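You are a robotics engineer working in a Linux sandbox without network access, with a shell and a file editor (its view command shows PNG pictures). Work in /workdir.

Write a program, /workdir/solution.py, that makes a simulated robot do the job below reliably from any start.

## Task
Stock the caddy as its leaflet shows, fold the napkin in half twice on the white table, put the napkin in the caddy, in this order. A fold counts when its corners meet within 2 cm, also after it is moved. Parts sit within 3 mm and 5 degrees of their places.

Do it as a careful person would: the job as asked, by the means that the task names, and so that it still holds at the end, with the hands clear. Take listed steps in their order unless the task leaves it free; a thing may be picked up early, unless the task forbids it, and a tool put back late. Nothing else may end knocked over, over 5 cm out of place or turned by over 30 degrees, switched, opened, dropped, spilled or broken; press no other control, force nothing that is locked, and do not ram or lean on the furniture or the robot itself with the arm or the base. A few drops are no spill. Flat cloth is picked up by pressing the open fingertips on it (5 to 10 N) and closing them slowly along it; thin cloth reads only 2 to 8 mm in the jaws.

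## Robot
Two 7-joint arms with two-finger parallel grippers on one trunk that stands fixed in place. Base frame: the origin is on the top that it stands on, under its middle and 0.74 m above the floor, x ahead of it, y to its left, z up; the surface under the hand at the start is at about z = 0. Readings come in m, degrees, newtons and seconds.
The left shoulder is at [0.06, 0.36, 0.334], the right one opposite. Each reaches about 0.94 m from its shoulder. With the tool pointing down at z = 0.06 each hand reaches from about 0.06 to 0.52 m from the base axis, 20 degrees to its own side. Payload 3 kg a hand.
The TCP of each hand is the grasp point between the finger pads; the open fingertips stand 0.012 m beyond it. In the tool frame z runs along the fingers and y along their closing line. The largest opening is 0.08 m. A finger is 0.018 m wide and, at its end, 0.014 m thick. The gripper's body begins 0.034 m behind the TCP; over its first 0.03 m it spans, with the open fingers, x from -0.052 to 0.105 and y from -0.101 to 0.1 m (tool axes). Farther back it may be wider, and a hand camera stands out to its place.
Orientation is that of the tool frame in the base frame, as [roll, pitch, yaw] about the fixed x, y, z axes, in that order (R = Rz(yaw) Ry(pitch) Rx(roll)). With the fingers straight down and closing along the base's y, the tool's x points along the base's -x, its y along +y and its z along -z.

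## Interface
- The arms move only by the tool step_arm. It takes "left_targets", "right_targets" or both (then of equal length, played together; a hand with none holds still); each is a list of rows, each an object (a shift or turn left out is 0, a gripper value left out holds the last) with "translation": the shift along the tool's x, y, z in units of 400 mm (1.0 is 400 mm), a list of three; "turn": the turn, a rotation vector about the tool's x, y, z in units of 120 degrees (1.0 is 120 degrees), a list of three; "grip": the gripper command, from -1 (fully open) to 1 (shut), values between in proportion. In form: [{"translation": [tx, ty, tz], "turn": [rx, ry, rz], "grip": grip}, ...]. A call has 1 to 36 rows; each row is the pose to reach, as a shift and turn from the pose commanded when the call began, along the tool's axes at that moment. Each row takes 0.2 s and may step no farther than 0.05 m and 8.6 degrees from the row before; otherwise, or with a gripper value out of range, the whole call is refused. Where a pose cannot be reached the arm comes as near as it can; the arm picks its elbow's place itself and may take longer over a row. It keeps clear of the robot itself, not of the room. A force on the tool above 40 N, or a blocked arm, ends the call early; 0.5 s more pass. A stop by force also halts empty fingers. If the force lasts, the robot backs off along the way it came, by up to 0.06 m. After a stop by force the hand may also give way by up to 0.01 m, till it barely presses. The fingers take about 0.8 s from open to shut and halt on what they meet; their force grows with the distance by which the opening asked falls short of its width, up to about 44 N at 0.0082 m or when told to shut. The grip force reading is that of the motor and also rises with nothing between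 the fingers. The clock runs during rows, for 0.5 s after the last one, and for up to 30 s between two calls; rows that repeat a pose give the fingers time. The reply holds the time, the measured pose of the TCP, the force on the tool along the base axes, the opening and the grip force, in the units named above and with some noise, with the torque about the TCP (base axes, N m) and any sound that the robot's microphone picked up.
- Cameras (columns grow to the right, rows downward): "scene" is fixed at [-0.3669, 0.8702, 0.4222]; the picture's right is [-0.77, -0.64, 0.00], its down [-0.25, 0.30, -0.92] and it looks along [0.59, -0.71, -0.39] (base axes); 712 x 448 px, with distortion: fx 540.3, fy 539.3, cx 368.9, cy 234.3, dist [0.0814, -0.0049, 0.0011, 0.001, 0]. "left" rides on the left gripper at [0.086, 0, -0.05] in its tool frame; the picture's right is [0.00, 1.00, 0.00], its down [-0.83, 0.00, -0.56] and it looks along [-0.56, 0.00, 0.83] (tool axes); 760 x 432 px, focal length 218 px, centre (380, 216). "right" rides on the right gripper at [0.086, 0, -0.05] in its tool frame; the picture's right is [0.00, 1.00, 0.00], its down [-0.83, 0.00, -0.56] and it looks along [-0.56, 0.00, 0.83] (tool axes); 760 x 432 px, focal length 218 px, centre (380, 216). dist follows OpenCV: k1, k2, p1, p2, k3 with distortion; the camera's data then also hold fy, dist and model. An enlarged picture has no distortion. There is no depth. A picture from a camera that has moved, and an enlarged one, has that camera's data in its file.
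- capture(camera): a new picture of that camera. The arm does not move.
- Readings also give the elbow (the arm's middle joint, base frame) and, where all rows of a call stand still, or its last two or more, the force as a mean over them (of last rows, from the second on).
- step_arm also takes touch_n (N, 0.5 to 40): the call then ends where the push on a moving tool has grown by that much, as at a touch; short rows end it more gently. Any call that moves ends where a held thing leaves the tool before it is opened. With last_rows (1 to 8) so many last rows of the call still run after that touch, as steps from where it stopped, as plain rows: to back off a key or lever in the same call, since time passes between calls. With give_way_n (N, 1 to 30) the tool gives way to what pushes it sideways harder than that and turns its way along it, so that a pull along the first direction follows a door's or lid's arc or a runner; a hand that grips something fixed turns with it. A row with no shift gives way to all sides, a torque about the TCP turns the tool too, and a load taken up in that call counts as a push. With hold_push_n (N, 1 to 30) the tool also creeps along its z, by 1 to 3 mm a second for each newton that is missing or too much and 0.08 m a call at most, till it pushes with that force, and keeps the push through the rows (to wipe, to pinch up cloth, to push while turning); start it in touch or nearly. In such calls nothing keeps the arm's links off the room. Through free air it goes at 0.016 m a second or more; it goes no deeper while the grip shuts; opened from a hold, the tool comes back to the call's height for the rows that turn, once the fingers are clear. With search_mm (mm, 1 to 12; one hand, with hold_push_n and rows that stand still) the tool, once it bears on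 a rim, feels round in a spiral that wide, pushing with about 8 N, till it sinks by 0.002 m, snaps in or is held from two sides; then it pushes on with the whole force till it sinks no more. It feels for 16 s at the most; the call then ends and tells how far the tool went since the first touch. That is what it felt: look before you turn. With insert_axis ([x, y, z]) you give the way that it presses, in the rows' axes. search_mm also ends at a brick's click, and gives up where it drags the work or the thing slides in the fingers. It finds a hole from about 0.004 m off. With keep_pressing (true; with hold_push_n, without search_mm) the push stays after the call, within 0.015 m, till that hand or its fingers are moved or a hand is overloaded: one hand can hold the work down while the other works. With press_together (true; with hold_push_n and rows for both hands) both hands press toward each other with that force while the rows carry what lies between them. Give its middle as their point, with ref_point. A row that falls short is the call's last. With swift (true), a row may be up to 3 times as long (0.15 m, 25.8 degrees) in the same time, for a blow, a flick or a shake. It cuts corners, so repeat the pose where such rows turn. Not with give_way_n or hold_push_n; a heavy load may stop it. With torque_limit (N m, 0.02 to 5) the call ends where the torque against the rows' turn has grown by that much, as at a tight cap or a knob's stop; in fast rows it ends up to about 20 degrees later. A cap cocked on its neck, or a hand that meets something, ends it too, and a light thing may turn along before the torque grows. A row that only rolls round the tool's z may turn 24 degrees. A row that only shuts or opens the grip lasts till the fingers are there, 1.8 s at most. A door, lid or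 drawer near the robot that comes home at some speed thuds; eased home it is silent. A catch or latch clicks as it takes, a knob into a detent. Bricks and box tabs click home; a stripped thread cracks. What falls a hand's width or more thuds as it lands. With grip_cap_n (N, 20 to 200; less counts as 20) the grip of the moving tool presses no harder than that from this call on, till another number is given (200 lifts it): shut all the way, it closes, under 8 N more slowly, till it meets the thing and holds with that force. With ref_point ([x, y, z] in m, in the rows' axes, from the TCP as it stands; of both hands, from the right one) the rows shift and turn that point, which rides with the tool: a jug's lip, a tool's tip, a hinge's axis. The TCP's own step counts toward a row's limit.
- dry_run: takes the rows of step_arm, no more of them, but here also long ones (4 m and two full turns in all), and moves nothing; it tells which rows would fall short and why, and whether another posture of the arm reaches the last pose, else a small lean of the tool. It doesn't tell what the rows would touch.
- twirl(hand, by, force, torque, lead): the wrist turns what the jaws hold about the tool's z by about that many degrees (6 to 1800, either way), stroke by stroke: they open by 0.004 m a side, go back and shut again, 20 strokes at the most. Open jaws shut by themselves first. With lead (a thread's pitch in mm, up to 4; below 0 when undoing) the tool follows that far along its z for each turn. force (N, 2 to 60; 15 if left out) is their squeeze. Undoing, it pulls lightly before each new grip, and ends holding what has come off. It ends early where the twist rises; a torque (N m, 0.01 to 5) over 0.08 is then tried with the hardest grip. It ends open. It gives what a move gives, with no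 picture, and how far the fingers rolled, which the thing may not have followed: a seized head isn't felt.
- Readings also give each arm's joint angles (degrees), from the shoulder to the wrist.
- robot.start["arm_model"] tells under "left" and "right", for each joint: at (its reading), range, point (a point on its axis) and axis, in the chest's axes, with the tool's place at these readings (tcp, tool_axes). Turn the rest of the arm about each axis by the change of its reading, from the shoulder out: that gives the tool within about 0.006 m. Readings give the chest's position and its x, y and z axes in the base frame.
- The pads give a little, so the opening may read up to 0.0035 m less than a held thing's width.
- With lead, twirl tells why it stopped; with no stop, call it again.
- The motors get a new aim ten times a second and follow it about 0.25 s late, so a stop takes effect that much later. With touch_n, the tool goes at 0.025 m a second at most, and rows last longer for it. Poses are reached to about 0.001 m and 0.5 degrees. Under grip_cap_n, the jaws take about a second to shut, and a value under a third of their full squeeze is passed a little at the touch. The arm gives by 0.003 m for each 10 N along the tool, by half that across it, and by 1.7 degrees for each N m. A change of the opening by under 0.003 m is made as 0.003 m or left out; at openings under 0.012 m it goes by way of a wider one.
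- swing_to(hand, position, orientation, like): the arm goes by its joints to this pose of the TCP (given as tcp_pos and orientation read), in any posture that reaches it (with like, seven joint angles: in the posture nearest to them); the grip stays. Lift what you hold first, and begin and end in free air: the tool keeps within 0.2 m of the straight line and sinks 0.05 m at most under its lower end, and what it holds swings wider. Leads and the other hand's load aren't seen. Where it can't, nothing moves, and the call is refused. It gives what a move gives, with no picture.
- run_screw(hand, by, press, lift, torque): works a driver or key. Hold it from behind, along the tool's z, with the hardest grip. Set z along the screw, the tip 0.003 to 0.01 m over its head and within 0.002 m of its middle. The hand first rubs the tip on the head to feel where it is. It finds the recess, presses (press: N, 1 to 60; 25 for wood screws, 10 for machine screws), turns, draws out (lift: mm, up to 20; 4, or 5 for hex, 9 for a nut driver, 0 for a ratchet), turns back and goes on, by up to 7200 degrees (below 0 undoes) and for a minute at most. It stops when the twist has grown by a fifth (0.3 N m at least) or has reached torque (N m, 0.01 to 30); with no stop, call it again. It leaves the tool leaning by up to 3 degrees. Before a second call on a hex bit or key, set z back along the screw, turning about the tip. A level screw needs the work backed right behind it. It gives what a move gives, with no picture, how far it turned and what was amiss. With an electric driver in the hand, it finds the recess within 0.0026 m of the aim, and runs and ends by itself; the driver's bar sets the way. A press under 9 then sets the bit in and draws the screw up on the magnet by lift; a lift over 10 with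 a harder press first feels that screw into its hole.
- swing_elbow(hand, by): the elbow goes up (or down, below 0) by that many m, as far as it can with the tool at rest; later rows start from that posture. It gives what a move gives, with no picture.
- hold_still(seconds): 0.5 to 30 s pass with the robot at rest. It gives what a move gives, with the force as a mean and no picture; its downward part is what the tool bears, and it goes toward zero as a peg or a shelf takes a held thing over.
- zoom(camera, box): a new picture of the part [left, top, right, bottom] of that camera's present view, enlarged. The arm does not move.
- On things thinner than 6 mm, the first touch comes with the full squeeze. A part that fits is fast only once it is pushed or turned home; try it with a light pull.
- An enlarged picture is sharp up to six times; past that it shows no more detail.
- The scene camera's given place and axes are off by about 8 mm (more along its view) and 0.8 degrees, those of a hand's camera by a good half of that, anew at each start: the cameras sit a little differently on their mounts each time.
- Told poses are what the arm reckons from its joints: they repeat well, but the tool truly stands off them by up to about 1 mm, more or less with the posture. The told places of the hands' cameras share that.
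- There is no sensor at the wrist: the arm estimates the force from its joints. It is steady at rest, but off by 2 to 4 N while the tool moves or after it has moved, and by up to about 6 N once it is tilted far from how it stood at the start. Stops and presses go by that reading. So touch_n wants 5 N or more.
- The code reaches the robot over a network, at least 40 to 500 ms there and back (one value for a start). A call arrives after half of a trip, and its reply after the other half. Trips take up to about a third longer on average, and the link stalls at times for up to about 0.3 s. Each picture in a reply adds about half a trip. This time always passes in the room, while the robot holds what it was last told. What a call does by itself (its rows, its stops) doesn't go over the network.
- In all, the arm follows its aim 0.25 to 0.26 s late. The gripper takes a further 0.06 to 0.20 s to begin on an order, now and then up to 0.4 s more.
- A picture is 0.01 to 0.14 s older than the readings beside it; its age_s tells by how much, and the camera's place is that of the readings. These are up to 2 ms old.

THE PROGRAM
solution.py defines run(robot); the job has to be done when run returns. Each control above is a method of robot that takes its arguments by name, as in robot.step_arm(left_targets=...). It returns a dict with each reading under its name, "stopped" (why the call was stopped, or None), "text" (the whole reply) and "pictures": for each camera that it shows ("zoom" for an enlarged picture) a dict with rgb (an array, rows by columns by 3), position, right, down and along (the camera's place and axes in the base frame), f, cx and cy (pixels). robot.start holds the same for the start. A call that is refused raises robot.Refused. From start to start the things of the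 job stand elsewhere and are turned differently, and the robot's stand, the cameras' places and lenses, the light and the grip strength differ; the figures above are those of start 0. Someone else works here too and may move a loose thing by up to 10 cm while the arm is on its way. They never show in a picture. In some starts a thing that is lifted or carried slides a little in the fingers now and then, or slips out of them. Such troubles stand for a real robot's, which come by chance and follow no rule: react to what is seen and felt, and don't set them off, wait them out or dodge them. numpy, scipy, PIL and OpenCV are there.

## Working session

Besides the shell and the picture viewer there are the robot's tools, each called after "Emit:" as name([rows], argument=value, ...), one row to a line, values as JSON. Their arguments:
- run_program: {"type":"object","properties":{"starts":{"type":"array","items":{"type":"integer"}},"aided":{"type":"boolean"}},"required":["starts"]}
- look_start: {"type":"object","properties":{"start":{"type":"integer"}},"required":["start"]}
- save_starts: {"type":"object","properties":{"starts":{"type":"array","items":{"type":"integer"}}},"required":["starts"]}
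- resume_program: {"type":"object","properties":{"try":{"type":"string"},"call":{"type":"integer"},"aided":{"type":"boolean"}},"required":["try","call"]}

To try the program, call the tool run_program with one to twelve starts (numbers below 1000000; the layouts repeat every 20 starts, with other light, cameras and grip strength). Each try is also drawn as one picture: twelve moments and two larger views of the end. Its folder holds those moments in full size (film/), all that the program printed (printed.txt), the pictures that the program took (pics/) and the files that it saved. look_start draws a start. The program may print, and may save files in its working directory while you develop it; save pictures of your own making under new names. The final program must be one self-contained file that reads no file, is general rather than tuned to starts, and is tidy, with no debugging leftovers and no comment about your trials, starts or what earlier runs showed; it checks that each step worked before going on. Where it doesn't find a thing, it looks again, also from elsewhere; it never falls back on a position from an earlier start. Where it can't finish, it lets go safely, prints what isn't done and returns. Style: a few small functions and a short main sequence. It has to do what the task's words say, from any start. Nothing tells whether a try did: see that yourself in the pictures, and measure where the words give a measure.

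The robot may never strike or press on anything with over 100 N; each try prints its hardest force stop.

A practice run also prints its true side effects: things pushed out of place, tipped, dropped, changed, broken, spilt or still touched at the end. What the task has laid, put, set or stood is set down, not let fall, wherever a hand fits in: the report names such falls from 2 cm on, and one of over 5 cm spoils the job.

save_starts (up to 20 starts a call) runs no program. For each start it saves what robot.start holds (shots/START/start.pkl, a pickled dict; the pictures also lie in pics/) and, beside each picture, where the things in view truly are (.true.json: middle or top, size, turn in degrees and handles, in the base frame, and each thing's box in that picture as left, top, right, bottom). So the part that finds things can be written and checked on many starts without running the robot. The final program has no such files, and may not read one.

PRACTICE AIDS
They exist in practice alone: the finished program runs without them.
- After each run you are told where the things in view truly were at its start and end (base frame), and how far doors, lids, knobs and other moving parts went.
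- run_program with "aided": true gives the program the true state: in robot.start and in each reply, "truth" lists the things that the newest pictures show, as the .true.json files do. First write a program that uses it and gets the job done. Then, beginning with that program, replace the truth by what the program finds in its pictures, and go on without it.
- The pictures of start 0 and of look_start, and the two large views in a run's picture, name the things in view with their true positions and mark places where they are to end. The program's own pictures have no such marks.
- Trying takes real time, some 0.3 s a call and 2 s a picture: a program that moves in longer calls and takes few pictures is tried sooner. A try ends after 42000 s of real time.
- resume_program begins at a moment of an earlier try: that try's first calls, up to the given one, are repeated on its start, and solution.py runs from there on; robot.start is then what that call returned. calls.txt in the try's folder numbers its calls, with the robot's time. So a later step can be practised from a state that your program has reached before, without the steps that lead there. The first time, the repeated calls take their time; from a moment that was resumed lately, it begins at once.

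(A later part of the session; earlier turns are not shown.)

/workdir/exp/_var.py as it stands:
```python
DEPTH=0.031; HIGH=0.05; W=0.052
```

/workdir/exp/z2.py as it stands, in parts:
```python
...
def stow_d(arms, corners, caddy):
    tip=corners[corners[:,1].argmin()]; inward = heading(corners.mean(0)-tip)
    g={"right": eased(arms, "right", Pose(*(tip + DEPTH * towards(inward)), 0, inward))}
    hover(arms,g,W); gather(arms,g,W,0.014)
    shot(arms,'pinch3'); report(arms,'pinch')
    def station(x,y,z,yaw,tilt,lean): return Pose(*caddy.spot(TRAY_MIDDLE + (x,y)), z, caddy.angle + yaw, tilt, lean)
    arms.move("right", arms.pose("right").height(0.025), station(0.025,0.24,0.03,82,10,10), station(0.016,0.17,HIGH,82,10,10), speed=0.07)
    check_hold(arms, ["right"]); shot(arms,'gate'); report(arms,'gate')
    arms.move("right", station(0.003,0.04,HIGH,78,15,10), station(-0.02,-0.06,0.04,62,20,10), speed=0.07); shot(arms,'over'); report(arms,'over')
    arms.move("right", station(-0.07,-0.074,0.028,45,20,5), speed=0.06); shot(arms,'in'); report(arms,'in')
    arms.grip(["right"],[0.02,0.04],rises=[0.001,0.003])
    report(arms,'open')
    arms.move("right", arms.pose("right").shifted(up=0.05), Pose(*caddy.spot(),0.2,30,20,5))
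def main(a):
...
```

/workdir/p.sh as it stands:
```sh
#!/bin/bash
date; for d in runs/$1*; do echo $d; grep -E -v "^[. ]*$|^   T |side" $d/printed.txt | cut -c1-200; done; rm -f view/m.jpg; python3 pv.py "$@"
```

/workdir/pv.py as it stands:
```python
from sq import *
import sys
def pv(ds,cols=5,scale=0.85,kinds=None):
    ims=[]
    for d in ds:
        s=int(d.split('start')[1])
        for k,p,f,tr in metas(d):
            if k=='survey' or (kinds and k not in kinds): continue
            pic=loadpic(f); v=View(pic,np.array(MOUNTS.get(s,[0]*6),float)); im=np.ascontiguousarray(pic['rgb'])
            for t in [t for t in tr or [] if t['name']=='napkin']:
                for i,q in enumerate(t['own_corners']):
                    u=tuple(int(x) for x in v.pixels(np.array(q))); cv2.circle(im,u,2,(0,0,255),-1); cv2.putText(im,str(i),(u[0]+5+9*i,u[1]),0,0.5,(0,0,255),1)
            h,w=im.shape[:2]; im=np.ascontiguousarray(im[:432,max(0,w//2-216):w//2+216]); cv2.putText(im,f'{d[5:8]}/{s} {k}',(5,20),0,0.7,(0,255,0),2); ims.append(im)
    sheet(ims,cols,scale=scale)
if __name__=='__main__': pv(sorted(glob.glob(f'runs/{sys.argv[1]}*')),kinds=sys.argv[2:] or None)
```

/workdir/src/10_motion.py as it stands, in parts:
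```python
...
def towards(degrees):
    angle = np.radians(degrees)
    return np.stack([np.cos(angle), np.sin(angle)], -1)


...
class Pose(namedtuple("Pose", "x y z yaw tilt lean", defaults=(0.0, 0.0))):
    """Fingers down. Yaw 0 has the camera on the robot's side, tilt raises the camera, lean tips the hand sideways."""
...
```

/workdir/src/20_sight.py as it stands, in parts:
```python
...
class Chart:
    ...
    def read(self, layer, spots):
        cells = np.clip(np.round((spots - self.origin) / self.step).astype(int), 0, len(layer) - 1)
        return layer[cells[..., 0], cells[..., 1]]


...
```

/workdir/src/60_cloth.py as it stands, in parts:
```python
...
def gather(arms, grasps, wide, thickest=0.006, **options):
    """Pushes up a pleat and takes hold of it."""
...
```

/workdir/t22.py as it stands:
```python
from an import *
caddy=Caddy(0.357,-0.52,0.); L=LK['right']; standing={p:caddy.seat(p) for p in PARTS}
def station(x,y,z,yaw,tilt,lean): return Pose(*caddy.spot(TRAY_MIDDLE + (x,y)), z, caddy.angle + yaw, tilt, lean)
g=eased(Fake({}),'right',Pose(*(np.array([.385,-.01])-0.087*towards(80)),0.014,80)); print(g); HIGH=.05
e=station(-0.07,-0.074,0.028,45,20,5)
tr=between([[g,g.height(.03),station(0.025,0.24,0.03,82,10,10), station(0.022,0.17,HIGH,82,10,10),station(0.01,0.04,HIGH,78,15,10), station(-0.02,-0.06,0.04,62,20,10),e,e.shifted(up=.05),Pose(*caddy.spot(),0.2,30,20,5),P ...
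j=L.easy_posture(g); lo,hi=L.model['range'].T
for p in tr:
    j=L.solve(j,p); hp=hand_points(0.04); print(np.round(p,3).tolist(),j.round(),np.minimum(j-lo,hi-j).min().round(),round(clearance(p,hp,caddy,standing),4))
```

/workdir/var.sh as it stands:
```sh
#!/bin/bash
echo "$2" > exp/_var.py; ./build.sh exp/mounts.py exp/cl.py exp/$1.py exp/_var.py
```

Emit:
resume_program(try="094_start42", call=310, aided=true)

```text
start 42: the program ran to its end; ended at 587 s after 30 calls; force stops 0; side effects: none; picture: runs/101_start42/film.png
truly, at the start (base frame, m): white salt shaker middle [0.402, -0.447, 0.04], turned 90.0 degrees; black pepper shaker middle [0.402, -0.52, 0.04], turned 90.0 degrees; hot sauce bottle middle [0.402, -0.593, 0.064], turned -90.0 degrees; honey pot middle [0.328, -0.56, 0.031], turned 90.0 degrees; honey pot lid middle [0.328, -0.48, 0.021], turned 90.0 degrees; steel shaker cap middle [0.254, -0.447, 0.014], turned 90.0 degrees; steel shaker cap middle [0.254, -0.52, 0.014], turned 90.0 degrees; black sauce cap middle [0.254, -0.593, 0.015], turned 90.0 degrees; napkin middle [0.411, -0.239, 0.024], its own corners [[0.364, -0.354, 0.004], [0.411, -0.261, 0.001], [0.502, -0.132, 0.001], [0.342, -0.228, 0.006]], 22% lying open; white table top [0.365, -0.085, 0.0], turned -90.0 degrees; caddy top [0.328, -0.52, 0.006], turned -90.0 degrees; leaflet middle [0.632, 0.228, 0.133], turned -94.0 degrees; wooden table caddy middle [0.357, -0.52, 0.011], turned -90.0 degrees; folded beige shorts middle [0.346, 0.325, 0.024], turned -89.0 degrees; blue shorts middle [0.334, 0.352, 0.04], its own corners (two of the hem, then the upper outer ends) [[0.391, 0.168, 0.034], [0.407, 0.186, 0.042], [0.487, 0.3, 0.033], [0.487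, 0.289, 0.042]], the middle of its top edge [0.495, 0.48, 0.048], 33% lying open
truly, at the end (base frame, m): white salt shaker middle [0.478, -0.432, 0.04], turned 90.0 degrees; black pepper shaker middle [0.478, -0.49, 0.04], turned 89.0 degrees; hot sauce bottle middle [0.478, -0.549, 0.064], turned -91.0 degrees; honey pot middle [0.477, -0.606, 0.031], turned 90.0 degrees; honey pot lid middle [0.477, -0.605, 0.065], turned 90.0 degrees; steel shaker cap middle [0.478, -0.432, 0.072], turned 90.0 degrees; steel shaker cap middle [0.478, -0.49, 0.072], turned 89.0 degrees; black sauce cap middle [0.478, -0.549, 0.115], turned 90.0 degrees; napkin middle [0.318, -0.528, 0.009], its own corners [[0.385, -0.432, 0.007], [0.38, -0.431, 0.007], [0.379, -0.443, 0.011], [0.384, -0.445, 0.008]], 26% lying open; white table top [0.365, -0.085, 0.0], turned -90.0 degrees; caddy top [0.328, -0.52, 0.006], turned -90.0 degrees; wooden table caddy middle [0.357, -0.52, 0.011], turned -90.0 degrees; blue shorts middle [0.334, 0.352, 0.04], its own corners (two of the hem, then the upper outer ends) [[0.391, 0.168, 0.034], [0.407, 0.186, 0.042], [0.487, 0.3, 0.033], [0.487, 0.289, 0.042]], the middle of its top edge [0.495, 0.48, 0.048], 33% lying open; folded beige shorts middle [0.346, 0.325, 0.024], turned -89.0 degrees; folded grey shorts middle [0.338, 0.322, 0.008], turned -91.0 degrees; leaflet middle [0.632, 0.228, 0.133], turned -94.0 degrees
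```

```bash
cd /workdir && ./p.sh '101' fold3 pinch3 gate over in tray
```

```text
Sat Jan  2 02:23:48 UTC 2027
runs/101_start42
   shape [171, 168, 164, 171] [7, 1, 2, 0] 5 dg -7
   slid [1, 32] [84, 93] -100
   shape [165, 164, 171, 171] [2, 1, 1, 6] 5 dg 7
   pinch ('right', [16, 39], 80, 14, 0.002, 35) 571
   pinch [[171,168],[166,168],[161,167],[170,160]] [1 1 5 2] 0.023
   GAPS pinch {'01': 4, '02': 10, '03': 7, '12': 5, '13': 8, '23': 11}
   gate [[-8,-19],[-14,-18],[-17,-19],[-10,-26]] [1 1 5 2] 0.049
   GAPS gate {'01': 5, '02': 10, '03': 7, '12': 5, '13': 9, '23': 10}
   over [[-175,-193],[-179,-190],[-181,-195],[-176,-201]] [32 31 31 28] 0.035
   GAPS over {'01': 5, '02': 6, '03': 9, '12': 5, '13': 11, '23': 7}
   in [[-186,-231],[-189,-227],[-197,-236],[-195,-241]] [ 7  7 10  8] 0.028
   GAPS in {'01': 5, '02': 11, '03': 13, '12': 11, '13': 14, '23': 6}
   open [[-187,-231],[-190,-227],[-199,-235],[-196,-240]] [ 7  7 11  8] 0.028
   GAPS open {'01': 5, '02': 13, '03': 13, '12': 12, '13': 14, '23': 6}
   TRAY [[-187,-231],[-190,-227],[-199,-235],[-196,-240]] [ 7  7 11  8] 0.03
   GAPS TRAY {'01': 5, '02': 13, '03': 13, '12': 12, '13': 14, '23': 6}
   shape [159, 175, 167, 155] [2, 15, 2, 2] 10 dg 7
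TIME 587.2 [-0.0127 -0.0283 -0.0269 -0.0059]
real 294.8496949672699 02:23:17
```

View /workdir/view/m.jpg

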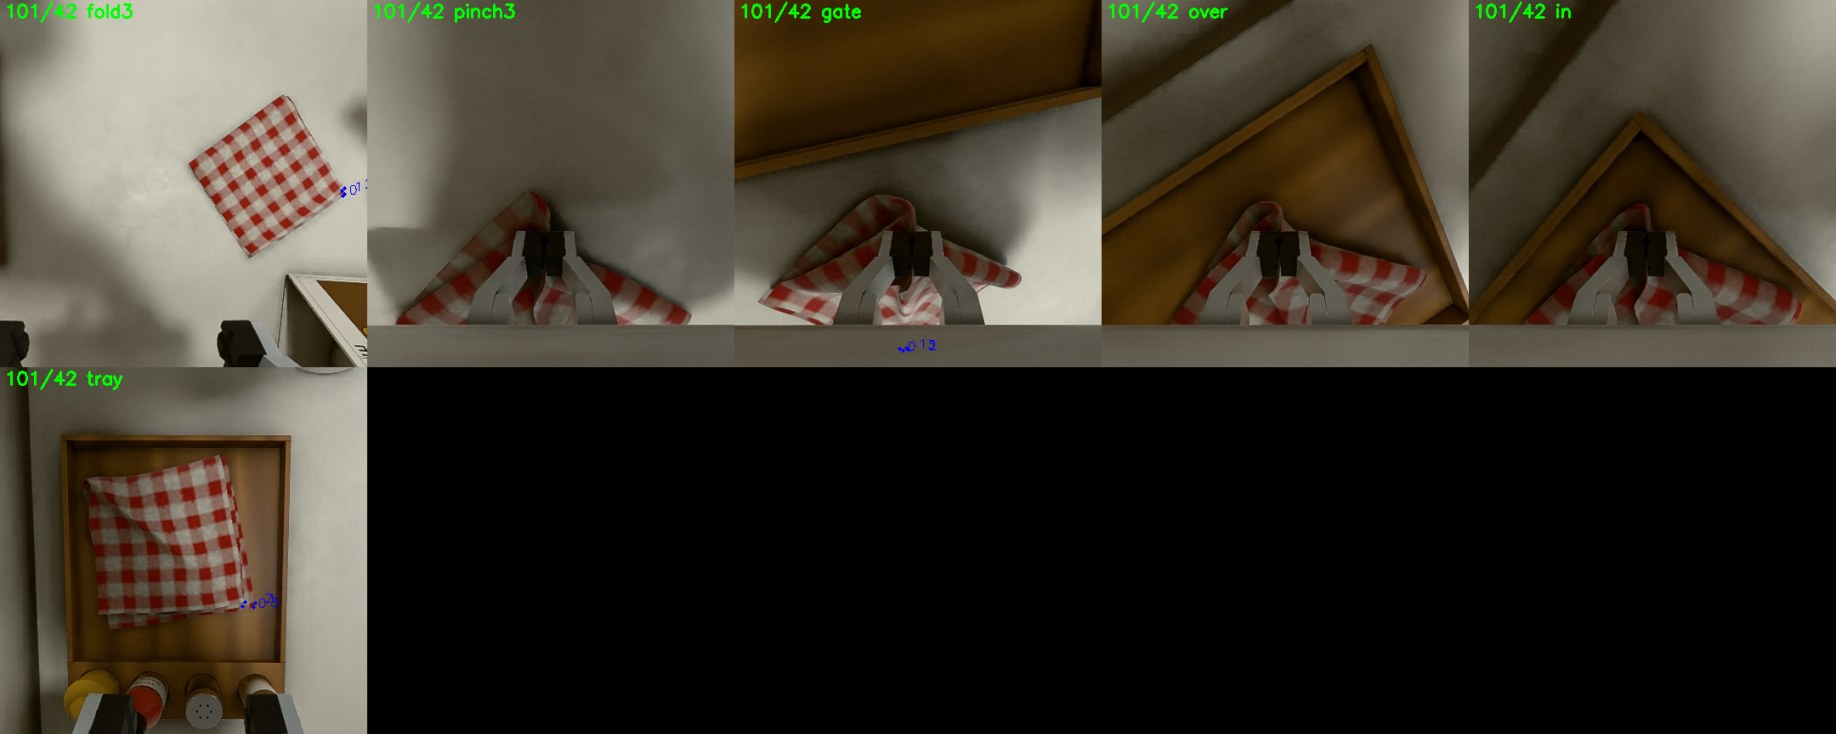

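```bash
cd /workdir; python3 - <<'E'
s=open('exp/z2.py').read()
s=s.replace('''Pose(*(tip + DEPTH * towards(inward)), 0, inward))}''','''Pose(*(tip + SIDEW * towards(inward-45) + DEPTH * towards(inward+45)), 0, inward-45))}''')
s=s.replace("gather(arms,g,W,0.014)","gather(arms,g,W,0.014,pinning=PIN*towards(inward+45))")
s=s.replace("station(0.025,0.24,0.03,82,10,10), station(0.016,0.17,HIGH,82,10,10)","station(0.025,0.24,0.03,37,15,0), station(0.016,0.17,HIGH,37,18,0)")
s=s.replace("station(0.003,0.04,HIGH,78,15,10), station(-0.02,-0.06,0.04,62,20,10)","station(0.003,0.04,HIGH,33,20,0), station(-0.025,-0.05,0.04,20,20,-4)")
s=s.replace("station(-0.07,-0.074,0.028,45,20,5)","station(-0.072,-0.06,0.029,9,20,-8)").replace("0.2,30,20,5","0.2,0,20,0")
open('exp/z3.py','w').write(s)
s=open('t22.py').read()
s=s.replace("station(0.025,0.24,0.03,82,10,10), station(0.022,0.17,HIGH,82,10,10),station(0.01,0.04,HIGH,78,15,10), station(-0.02,-0.06,0.04,62,20,10)","station(0.025,0.24,0.03,37,15,0), station(0.016,0.17,HIGH,37,18,0),station(0.003,0.04,HIGH,33,20,0), station(-0.025,-0.05,0.04,20,20,-4)").replace("station(-0.07,-0.074,0.028,45,20,5)","station(-0.072,-0.06,0.029,9,20,-8)").replace("0.2,30,20,5","0.2,0,20,0").replace("0.014,80)","0.014,35)")
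open('t23.py','w').write(s)
E
python3 t23.py | head -24; ./var.sh z3 "DEPTH=0.034; SIDEW=0.018; HIGH=0.05; W=0.052; PIN=1"
```

```text
Pose(x=np.float64(0.36989260854297706), y=np.float64(-0.09567827451206208), z=0.014, yaw=35, tilt=np.float64(10.633928557600788), lean=0.0)
[0.37, -0.096, 0.03, 35.0, 10.634, 0.0] [ 40.  20.   0. 146.   2.  25.   3.] 28.0 0.2083
[0.367, -0.133, 0.03, 35.4, 11.507, 0.0] [ 38.  18.  -1. 150.   2.  23.  -0.] 24.0 0.172
[0.363, -0.169, 0.03, 35.8, 12.38, 0.0] [ 36.  16.  -3. 154.   0.  23.  -3.] 20.0 0.1358
[0.36, -0.206, 0.03, 36.2, 13.254, 0.0] [ 33.  15.  -5. 157.  -1.  22.  -7.] 17.0 0.0996
[0.356, -0.243, 0.03, 36.6, 14.127, 0.0] [ 31.  13.  -8. 160.  -4.  21. -10.] 14.0 0.0634
[0.353, -0.28, 0.03, 37.0, 15.0, 0.0] [ 29.  12. -12. 162.  -7.  20. -13.] 12.0 0.0434
[0.348, -0.315, 0.04, 37.0, 16.5, 0.0] [ 27.   9. -16. 164. -12.  23. -14.] 10.0 0.0419
[0.344, -0.35, 0.05, 37.0, 18.0, 0.0] [ 26.   7. -21. 165. -17.  25. -16.] 9.0 0.0194
[0.341, -0.382, 0.05, 36.0, 18.5, 0.0] [ 23.   6. -24. 165. -21.  25. -18.] 9.0 0.0138
[0.337, -0.415, 0.05, 35.0, 19.0, 0.0] [ 20.   7. -28. 165. -24.  25. -20.] 9.0 0.0137
[0.334, -0.448, 0.05, 34.0, 19.5, 0.0] [ 17.   7. -31. 165. -26.  24. -22.] 9.0 0.0137
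[0.331, -0.48, 0.05, 33.0, 20.0, 0.0] [ 15.   9. -34. 164. -28.  24. -25.] 10.0 0.0292
[0.322, -0.51, 0.047, 28.667, 20.0, -1.333] [ 12.  10. -37. 163. -30.  22. -25.] 11.0 0.0415
[0.312, -0.54, 0.043, 24.333, 20.0, -2.667] [ 10.  12. -40. 163. -30.  20. -25.] 11.0 0.0386
[0.303, -0.57, 0.04, 20.0, 20.0, -4.0] [  7.  15. -41. 161. -30.  18. -26.] 13.0 0.0177
[0.279, -0.575, 0.034, 14.5, 20.0, -6.0] [  8.  16. -46. 164. -32.  15. -21.] 10.0 0.0129
[0.256, -0.58, 0.029, 9.0, 20.0, -8.0] [  9.  19. -50. 166. -34.  11. -16.] 8.0 0.009
[0.256, -0.58, 0.054, 9.0, 20.0, -8.0] [ 17.  10. -59. 167. -40.  18. -14.] 7.0 0.009
[0.256, -0.58, 0.079, 9.0, 20.0, -8.0] [ 23.  -2. -69. 166. -52.  30.  -8.] 8.0 0.009
[0.276, -0.568, 0.103, 7.2, 20.0, -6.4] [ 25. -12. -68. 164. -50.  42.  -5.] 10.0 0.0196
[0.296, -0.556, 0.127, 5.4, 20.0, -4.8] [ 26. -18. -64. 162. -45.  50.  -4.] 12.0 0.0303
[0.317, -0.544, 0.152, 3.6, 20.0, -3.2] [ 28. -22. -61. 159. -40.  56.  -4.] 15.0 0.0413
[0.337, -0.532, 0.176, 1.8, 20.0, -1.6] [ 30. -23. -59. 155. -35.  61.  -3.] 19.0 0.0525
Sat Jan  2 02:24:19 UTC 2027
```

Emit:
resume_program(try="094_start42", call=310, aided=true)

```text
start 42: the program ran to its end; ended at 585 s after 30 calls; force stops 0; side effects: none; picture: runs/102_start42/film.png
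truly, at the start (base frame, m): white salt shaker middle [0.402, -0.447, 0.04], turned 90.0 degrees; black pepper shaker middle [0.402, -0.52, 0.04], turned 90.0 degrees; hot sauce bottle middle [0.402, -0.593, 0.064], turned -90.0 degrees; honey pot middle [0.328, -0.56, 0.031], turned 90.0 degrees; honey pot lid middle [0.328, -0.48, 0.021], turned 90.0 degrees; steel shaker cap middle [0.254, -0.447, 0.014], turned 90.0 degrees; steel shaker cap middle [0.254, -0.52, 0.014], turned 90.0 degrees; black sauce cap middle [0.254, -0.593, 0.015], turned 90.0 degrees; napkin middle [0.411, -0.239, 0.024], its own corners [[0.364, -0.354, 0.004], [0.411, -0.261, 0.001], [0.502, -0.132, 0.001], [0.342, -0.228, 0.006]], 22% lying open; white table top [0.365, -0.085, 0.0], turned -90.0 degrees; caddy top [0.328, -0.52, 0.006], turned -90.0 degrees; leaflet middle [0.632, 0.228, 0.133], turned -94.0 degrees; wooden table caddy middle [0.357, -0.52, 0.011], turned -90.0 degrees; folded beige shorts middle [0.346, 0.325, 0.024], turned -89.0 degrees; blue shorts middle [0.334, 0.352, 0.04], its own corners (two of the hem, then the upper outer ends) [[0.391, 0.168, 0.034], [0.407, 0.186, 0.042], [0.487, 0.3, 0.033], [0.487, 0.289, 0.042]], the middle of its top edge [0.495, 0.48, 0.048], 33% lying open
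truly, at the end (base frame, m): white salt shaker middle [0.478, -0.432, 0.04], turned 90.0 degrees; black pepper shaker middle [0.478, -0.49, 0.04], turned 89.0 degrees; hot sauce bottle middle [0.478, -0.549, 0.064], turned -91.0 degrees; honey pot middle [0.477, -0.606, 0.031], turned 90.0 degrees; honey pot lid middle [0.477, -0.605, 0.065], turned 90.0 degrees; steel shaker cap middle [0.478, -0.432, 0.072], turned 90.0 degrees; steel shaker cap middle [0.478, -0.49, 0.072], turned 89.0 degrees; black sauce cap middle [0.478, -0.549, 0.115], turned 90.0 degrees; napkin middle [0.31, -0.508, 0.009], its own corners [[0.37, -0.408, 0.007], [0.364, -0.407, 0.007], [0.355, -0.419, 0.014], [0.373, -0.414, 0.008]], 26% lying open; white table top [0.365, -0.085, 0.0], turned -90.0 degrees; caddy top [0.328, -0.52, 0.006], turned -90.0 degrees; wooden table caddy middle [0.357, -0.52, 0.011], turned -90.0 degrees; blue shorts middle [0.334, 0.352, 0.04], its own corners (two of the hem, then the upper outer ends) [[0.391, 0.168, 0.034], [0.407, 0.186, 0.042], [0.487, 0.3, 0.033], [0.487, 0.289, 0.042]], the middle of its top edge [0.495, 0.48, 0.048], 33% lying open; folded beige shorts middle [0.346, 0.325, 0.024], turned -89.0 degrees; folded grey shorts middle [0.338, 0.322, 0.008], turned -91.0 degrees; leaflet middle [0.632, 0.228, 0.133], turned -94.0 degrees
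```

```bash
cd /workdir && ./p.sh '102' pinch3 gate over in tray
```

```text
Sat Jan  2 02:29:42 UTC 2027
runs/102_start42
   shape [171, 168, 164, 171] [7, 1, 2, 0] 5 dg -7
   slid [1, 32] [84, 93] -100
   shape [165, 164, 171, 171] [1, 1, 0, 6] 5 dg 7
   pinch ('right', [14, 69], 35, 12, 0.0018, 35) 569
   pinch [[177,156],[170,158],[168,160],[176,152]] [1 1 5 2] 0.026
   GAPS pinch {'01': 6, '02': 10, '03': 3, '12': 5, '13': 8, '23': 11}
   gate [[-8,-27],[-14,-26],[-22,-28],[-9,-31]] [1 1 4 2] 0.052
   GAPS gate {'01': 5, '02': 14, '03': 4, '12': 9, '13': 7, '23': 13}
   over [[-177,-166],[-182,-163],[-197,-171],[-177,-174]] [29 28 31 29] 0.048
   GAPS over {'01': 6, '02': 20, '03': 7, '12': 16, '13': 12, '23': 19}
   in [[-183,-203],[-186,-197],[-204,-201],[-185,-209]] [ 7  7 14  8] 0.044
   GAPS in {'01': 6, '02': 21, '03': 6, '12': 19, '13': 12, '23': 21}
   open [[-183,-203],[-187,-198],[-202,-201],[-185,-209]] [ 7  7 14  8] 0.029
   GAPS open {'01': 6, '02': 19, '03': 6, '12': 16, '13': 11, '23': 19}
   TRAY [[-183,-203],[-187,-198],[-202,-201],[-185,-209]] [ 7  7 14  8] 0.029
   GAPS TRAY {'01': 6, '02': 19, '03': 6, '12': 16, '13': 11, '23': 19}
   shape [160, 169, 167, 158] [4, 7, 1, 1] 6 dg 6
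TIME 585.2 [-0.0285 -0.036  -0.0035  0.0095]
real 280.615998506546 02:29:12
```

View /workdir/view/m.jpg

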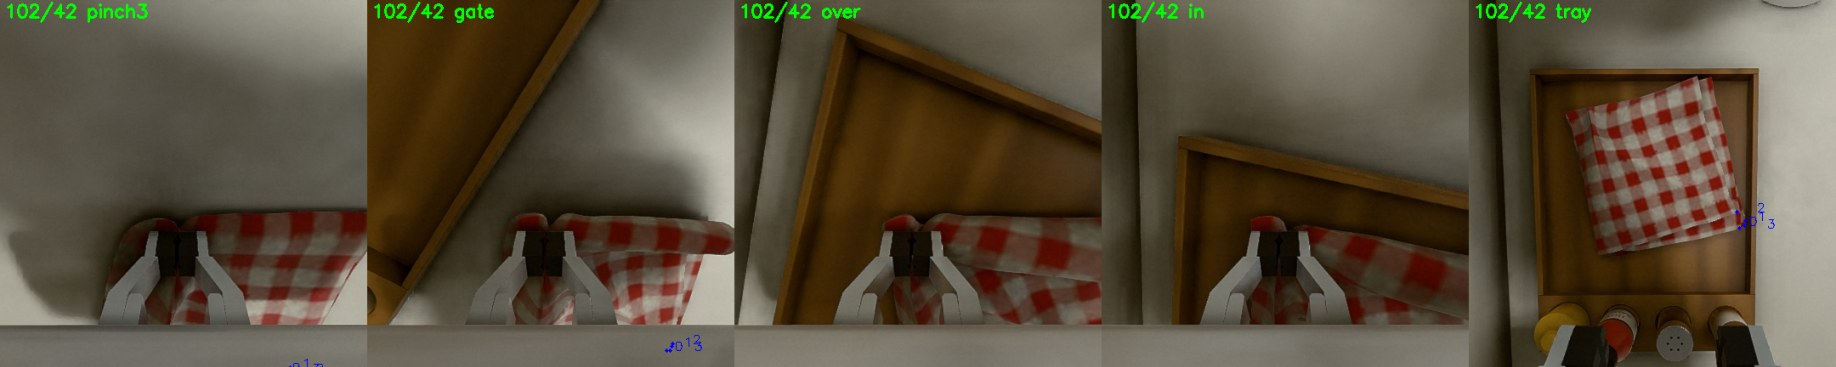

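```bash
cd /workdir && ls && ls src exp && wc -l src/* && cat build.sh var.sh
```

```text
__pycache__
an.py
build.sh
chk.py
cones.py
cs.sh
dry.py
e.py
ev.sh
exp
fv.py
jl.py
k1.py
k2.py
k3.py
k4.py
kin.py
leaf.py
lg.py
mont.py
names.py
nb.py
off.py
oh.py
oor.py
p.sh
pics
pr.sh
ps.py
pv.py
raw.py
rs.sh
runs
sh.sh
shots
show.py
solution.py
sq.py
src
src_bak_ctx11
src_bak_ctx14
src_bak_ctx15
src_bak_ctx16
src_bak_ctx17
st.py
start0
strain.py
sub.py
t1.py
t16.py
t17.py
t18.py
t19.py
t2.py
t20.py
t21.py
t22.py
t23.py
t3.py
tools_truth.py
v1.py
v2.py
var.sh
view
viz.py
exp:
_var.py
cl.py
dev.py
e12.py
e14.py
e15.py
e16.py
e17.py
e18.py
e19.py
e20.py
e21.py
e22.py
e23.py
e24.py
e25.py
f2.py
fold.py
mounts.py
old
p.py
v.py
v_fold2.py
w.py
w10.py
w2.py
w3.py
w4.py
w5.py
w6.py
w7.py
w8.py
w9.py
x1.py
y1.py
y2.py
y3.py
z1.py
z2.py
z3.py

src:
10_motion.py
20_sight.py
30_parts.py
35_partsight.py
40_stock.py
50_clothsight.py
60_cloth.py
  234 src/10_motion.py
   79 src/20_sight.py
   52 src/30_parts.py
  106 src/35_partsight.py
  177 src/40_stock.py
   83 src/50_clothsight.py
  471 src/60_cloth.py
 1202 total
#!/bin/bash
cat src/[0-8]*.py exp/dev.py "$@" > solution.py && python3 -m py_compile solution.py && date
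#!/bin/bash
echo "$2" > exp/_var.py; ./build.sh exp/mounts.py exp/cl.py exp/$1.py exp/_var.py
```

```bash
cd /workdir && cat src/10_motion.py src/20_sight.py
```

```text
"""Stocks the table caddy as its leaflet shows, folds the napkin in half twice and lays it in the caddy."""
from collections import namedtuple
from contextlib import suppress
from itertools import product

import cv2
import numpy as np
from scipy import ndimage
from scipy.optimize import least_squares
from scipy.spatial.distance import cdist
from scipy.spatial.transform import Rotation

SIDE = {"left": 1, "right": -1}
UP = np.array([0.0, 0.0, 1.0])
WIDEST = 0.08
FLIP = Rotation.from_euler("y", 180, degrees=True)


class Trouble(Exception):
    """A step did not work."""


def at(spot, z):
    return np.array([spot[0], spot[1], z], float)


def towards(degrees):
    angle = np.radians(degrees)
    return np.stack([np.cos(angle), np.sin(angle)], -1)


def heading(vector):
    return np.degrees(np.arctan2(vector[1], vector[0]))


def length(vector):
    return np.linalg.norm(vector, axis=-1)


def wrapped(degrees, middle=0.0, period=360.0):
    return (degrees - middle + period / 2) % period - period / 2 + middle


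# ---------------------------------------------------------------- arms

class Pose(namedtuple("Pose", "x y z yaw tilt lean", defaults=(0.0, 0.0))):
    """Fingers down. Yaw 0 has the camera on the robot's side, tilt raises the camera, lean tips the hand sideways."""

    @classmethod
    def of(cls, place, turn):
        return cls(*place, *(turn * FLIP).as_euler("xyz", degrees=True)[::-1])

    @property
    def place(self):
        return np.array(self[:3])

    @property
    def spot(self):
        return np.array(self[:2])

    @property
    def turn(self):
        return Rotation.from_euler("xyz", [self.lean, self.tilt, self.yaw], degrees=True) * FLIP

    def height(self, z):
        return self._replace(z=z)

    def shifted(self, across=(0.0, 0.0), up=0.0):
        return self._replace(x=self.x + across[0], y=self.y + across[1], z=self.z + up)

    def leaning(self, bearing, angle):
        """The same place, with the wrist tipped by that angle towards the bearing."""
        tipping = Rotation.from_rotvec(at(angle * towards(bearing + 90), 0), degrees=True)
        return Pose.of(self.place, tipping * self.turn)


class Linkage:
    """One arm's kinematics, to tell beforehand what posture a move leads to."""

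    def __init__(self, hand, start):
        self.side = SIDE[hand]
        self.model = {key: np.array(value) for key, value in start["arm_model"][hand].items()}
        self.chest = np.array(start["chest position"]), np.array(start["chest axes"]).T
        self.shoulder = (self.chest[0] + self.chest[1] @ self.model["point"][0])[:2]

    def forward(self, joints):
        model, (shift, turn), axes, points = self.model, self.chest, [], []
        spins = Rotation.from_rotvec(model["axis"] * (joints - model["at"])[:, None], degrees=True).as_matrix()
        for axis, point, spin in zip(model["axis"], model["point"], spins):
            axes.append(turn @ axis)
            points.append(turn @ point + shift)
            shift, turn = shift + turn @ (point - spin @ point), turn @ spin
        return turn @ model["tcp"] + shift, turn @ model["tool_axes"].T, np.array(axes), np.array(points)

    def solve(self, joints, pose, rounds=3):
        joints, place, turn = np.array(joints, float), pose.place, pose.turn.as_matrix()
        for _ in range(rounds):
            tcp, tool, axes, points = self.forward(joints)
            miss = np.r_[place - tcp, Rotation.from_matrix(turn @ tool.T).as_rotvec()]
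            slope = np.vstack([np.cross(axes, tcp - points).T, axes.T])
            step = np.degrees(slope.T @ np.linalg.solve(slope @ slope.T + 1e-5 * np.eye(6), miss))
            joints += step / max(1.0, np.abs(step).max() / 20)
        return joints

    def middle_yaw(self, spot):
        return heading(spot - self.shoulder) + self.side * self.model["range"][6].mean()

    def unwound(self, pose):
        """The same pose with its yaw counted the way round that the wrist can turn."""
        return pose._replace(yaw=wrapped(pose.yaw, self.middle_yaw(pose.spot)))

    def easy_posture(self, pose):
        """Joint angles for a pose with the elbow straight up."""
        pose, bearing = self.unwound(pose), heading(pose.spot - self.shoulder)
        joints = np.array([-self.side * bearing, 10, 0, 120, 0, 50, self.side * (pose.yaw - bearing)])
        for _ in range(4):
            joints[0], joints[2] = joints[0] + joints[2] / 2, joints[2] / 2
            joints = self.solve(joints, pose, 5)
        return joints

    def follows(self, joints, poses, spare=-6.0):
        """Whether the arm gets through the poses with its joints off their ends and its elbow tucked in."""
        low, high = self.model["range"].T
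        for pose in poses:
            joints = self.solve(joints, pose)
            tcp, _, _, points = self.forward(joints)
            if (length(tcp - pose.place) > 0.003 or min(*(joints - low), *(high - joints)) < spare
                    or self.side * (points[3][1] - self.shoulder[1]) > 0.17):
                return False
        return True


def between(routes, speed=0.2, ease=1):
    """Cuts routes of equally many poses, one for each hand, into rows. Changes of pace take ease rows."""
    routes = np.array(routes, float).swapaxes(0, 1)
    rows = [routes[0]] * (ease - 1)
    for first, last in zip(routes, routes[1:]):
        step = last - first
        count = int(max(length(step[:, :3]).max() / (0.2 * speed), length(step[:, 3:]).max() / 7.5)) + 1
        rows += [first + step * (row + 1) / count for row in range(count)]
    rows += [routes[-1]] * (ease - 1)
    rows = [np.mean(rows[row:row + ease], 0) for row in range(len(rows) - ease + 1)]
    return [[Pose(*pose) for pose in track] for track in np.swapaxes(rows, 0, 1)]


class Arms:
    """The robot's controls in base coordinates, with its newest readings."""

    def __init__(self, robot):
        self.robot = robot
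        self.now = dict(robot.start)
        self.links = {hand: Linkage(hand, robot.start) for hand in SIDE}
        self.mount = np.zeros(6)
        self.failed_spots = []

    def call(self, name, **arguments):
        try:
            reply = getattr(self.robot, name)(**arguments)
        except self.robot.Refused as refusal:
            raise Trouble(f"{name} was refused: {refusal}") from None
        self.now.update(reply)
        return reply

    def pose(self, hand):
        turn = Rotation.from_euler("xyz", self.now[hand + "_orientation"], degrees=True)
        return self.links[hand].unwound(Pose.of(self.now[hand + "_tcp_pos"], turn))

    def gap(self, hand):
        return self.now[hand + "_finger_gap"]

    def rows(self, hand, poses, gaps):
        here = self.pose(hand)
        back = here.turn.inv()
        rows = [{"translation": (back.apply(pose.place - here.place) / 0.4).tolist(),
                 "turn": ((back * pose.turn).as_rotvec(degrees=True) / 120).tolist()} for pose in poses]
        for row, gap in zip(rows, gaps):
            row["grip"] = float(np.clip(1 - 2 * gap / WIDEST, -1, 1))
        return rows

    def prepare(self, hand, track):
        """Makes sure that the arm can follow the track, if need be by raising an elbow that has drifted aside."""
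        if not self.links[hand].follows(self.now[hand + "_joint angles"], track):
            self.call("swing_elbow", hand=hand, by=0.1)
            print('   elbow',hand,np.round(self.now[hand + "_joint angles"]).astype(int).tolist()) #DEBUG
            if not self.links[hand].follows(self.now[hand + "_joint angles"], track):
                raise Trouble(f"the {hand} arm cannot make a move safely")

    def travel(self, routes, speed=0.2, ease=1, gap=None, **options):
        """Takes the hands together through their poses on straight lines."""
        if not routes:
            return None
        lines = [[self.pose(hand), *map(self.links[hand].unwound, route)] for hand, route in routes.items()]
        tracks = dict(zip(routes, between(lines, speed, ease)))
        for hand, track in tracks.items():
            self.prepare(hand, track)
        for first in range(0, len(track), 36):
            reply = self.call("step_arm", **options, **{
                hand + "_targets": self.rows(hand, track[first:first + 36], [] if gap is None else [gap])
                for hand, track in tracks.items()})
            if "out of reach" in reply["text"] or reply["stopped"] and "touch_n" not in options:
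                raise Trouble(f"a move ended early: {reply['stopped'] or 'out of reach'}")
            if reply["stopped"]:
                break
        return reply

    def move(self, hand, *route, **options):
        return self.travel({hand: route}, **options)

    def settle(self, hand, *route, **options):
        """A move that takes out what the arm falls short by at its end."""
        if len(route) > 1 or length(self.pose(hand).place - route[0].place) > 0.002:
            self.move(hand, *route, **options)
        for _ in range(2):
            if length(self.pose(hand).spot - route[-1].spot) > 0.0004:
                self.move(hand, route[-1])

    def swing(self, hand, pose):
        """Goes through free air by the joints, which also brings the elbow back up, or else on a straight line."""
        try:
            self.call("swing_to", hand=hand, position=pose.place.tolist(),
                      orientation=pose.turn.as_euler("xyz", degrees=True).tolist(),
                      like=self.links[hand].easy_posture(pose).tolist())
        except Trouble:
            self.move(hand, pose)
        if length(self.pose(hand).place - pose.place) > 0.01:
            raise Trouble(f"the {hand} arm did not get where it was sent")

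    def grip(self, hands, gaps, shifts=0.0, rises=0.0, leans=0.0, **options):
        """Works the jaws, a row for each gap, with a small move of the hand to go with each."""
        moves = np.zeros((len(gaps), 6))
        moves[:, :2], moves[:, 2], moves[:, 5] = shifts, rises, leans
        return self.call("step_arm", **options, **{
            hand + "_targets": self.rows(hand, [Pose(*pose) for pose in self.pose(hand) + moves], gaps)
            for hand in hands})


# ---------------------------------------------------------------- sight

EYE = np.array([0.086, 0.0, -0.05])
EYE_AXES = np.array([[0.0, 1.0, 0.0], [-0.827, 0.0, -0.562], [-0.562, 0.0, 0.827]])
FOCAL, FRAME = 218, np.array([760, 432])


class View:
    """A hand camera's picture. The mount is the camera's shift and turn from its told pose, in its own axes."""

    def __init__(self, picture, mount):
        self.rgb = np.asarray(picture["rgb"], np.float32)
        self.white = np.median(self.rgb[self.rgb[..., 2] >= np.percentile(self.rgb[..., 2], 85)], 0)
        self.told = np.array(picture["position"]), np.array([picture[key] for key in ("right", "down", "along")])
        self.focal, self.centre = picture["f"], np.array([picture["cx"], picture["cy"]])
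        self.remount(mount)

    def remount(self, mount):
        place, axes = self.told
        self.place = place + mount[:3] @ axes
        self.axes = Rotation.from_rotvec(mount[3:]).as_matrix() @ axes

    def pixels(self, points):
        seen = (points - self.place) @ self.axes.T
        return seen[..., :2] / np.maximum(seen[..., 2:], 1e-3) * self.focal + self.centre

    def spots(self, pixels, z):
        """Where the rays through these pixels meet a level plane."""
        rays = (pixels - self.centre) / self.focal @ self.axes[:2] + self.axes[2]
        return self.place[:2] + rays[..., :2] * ((z - self.place[2]) / rays[..., 2])[..., None]


class Chart:
    """A level plane of a view redrawn from straight above, rows along x and columns along y."""

    def __init__(self, view, middle, reach, z, step=0.001):
        self.origin, self.step = np.asarray(middle) - reach, step
        count = int(2 * reach / step) + 1
        self.grid = self.origin + step * np.dstack(np.indices((count, count)))
        pixels = view.pixels(np.dstack([self.grid, np.full((count, count), z)]))
        self.rgb = cv2.remap(view.rgb, pixels.astype(np.float32), None, cv2.INTER_LINEAR)
        self.logs = np.log((cv2.GaussianBlur(self.rgb, (0, 0), 1) + 6) / (view.white + 6))

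    @property
    def shades(self):
        """Red over green, green over blue and brightness, as logarithms that are zero for white."""
        return np.dstack([-np.diff(self.logs), self.logs[..., 1]])

    def outline(self, mask):
        contours, _ = cv2.findContours(mask.astype(np.uint8), cv2.RETR_EXTERNAL, cv2.CHAIN_APPROX_NONE)
        return self.origin + self.step * max(contours, key=cv2.contourArea)[:, 0, ::-1]

    def read(self, layer, spots):
        cells = np.clip(np.round((spots - self.origin) / self.step).astype(int), 0, len(layer) - 1)
        return layer[cells[..., 0], cells[..., 1]]


def disc(radius):
    return cv2.getStructuringElement(cv2.MORPH_ELLIPSE, (2 * radius + 1,) * 2)


def opened(mask, radius):
    return cv2.morphologyEx(mask.astype(np.uint8), cv2.MORPH_OPEN, disc(radius))


def closed(mask, radius):
    return cv2.morphologyEx(mask.astype(np.uint8), cv2.MORPH_CLOSE, disc(radius))


def look(arms, middle, reach, z):
    """The right hand's picture of a level disc, enlarged as far as that allows."""
    pose = arms.pose("right")
    rim = np.array([at(middle + reach * way, z) for way in towards(np.arange(0, 360, 15))])
    seen = (pose.turn.inv().apply(rim - pose.place) - EYE) @ EYE_AXES.T
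    pixels = np.clip(seen[:, :2] / np.maximum(seen[:, 2:], 0.01) * FOCAL + FRAME / 2, 0, FRAME).round()
    reply = arms.call("zoom", camera="right", box=[int(edge) for edge in (*pixels.min(0), *pixels.max(0))])
    return View(reply["pictures"]["zoom"], arms.mount)
```

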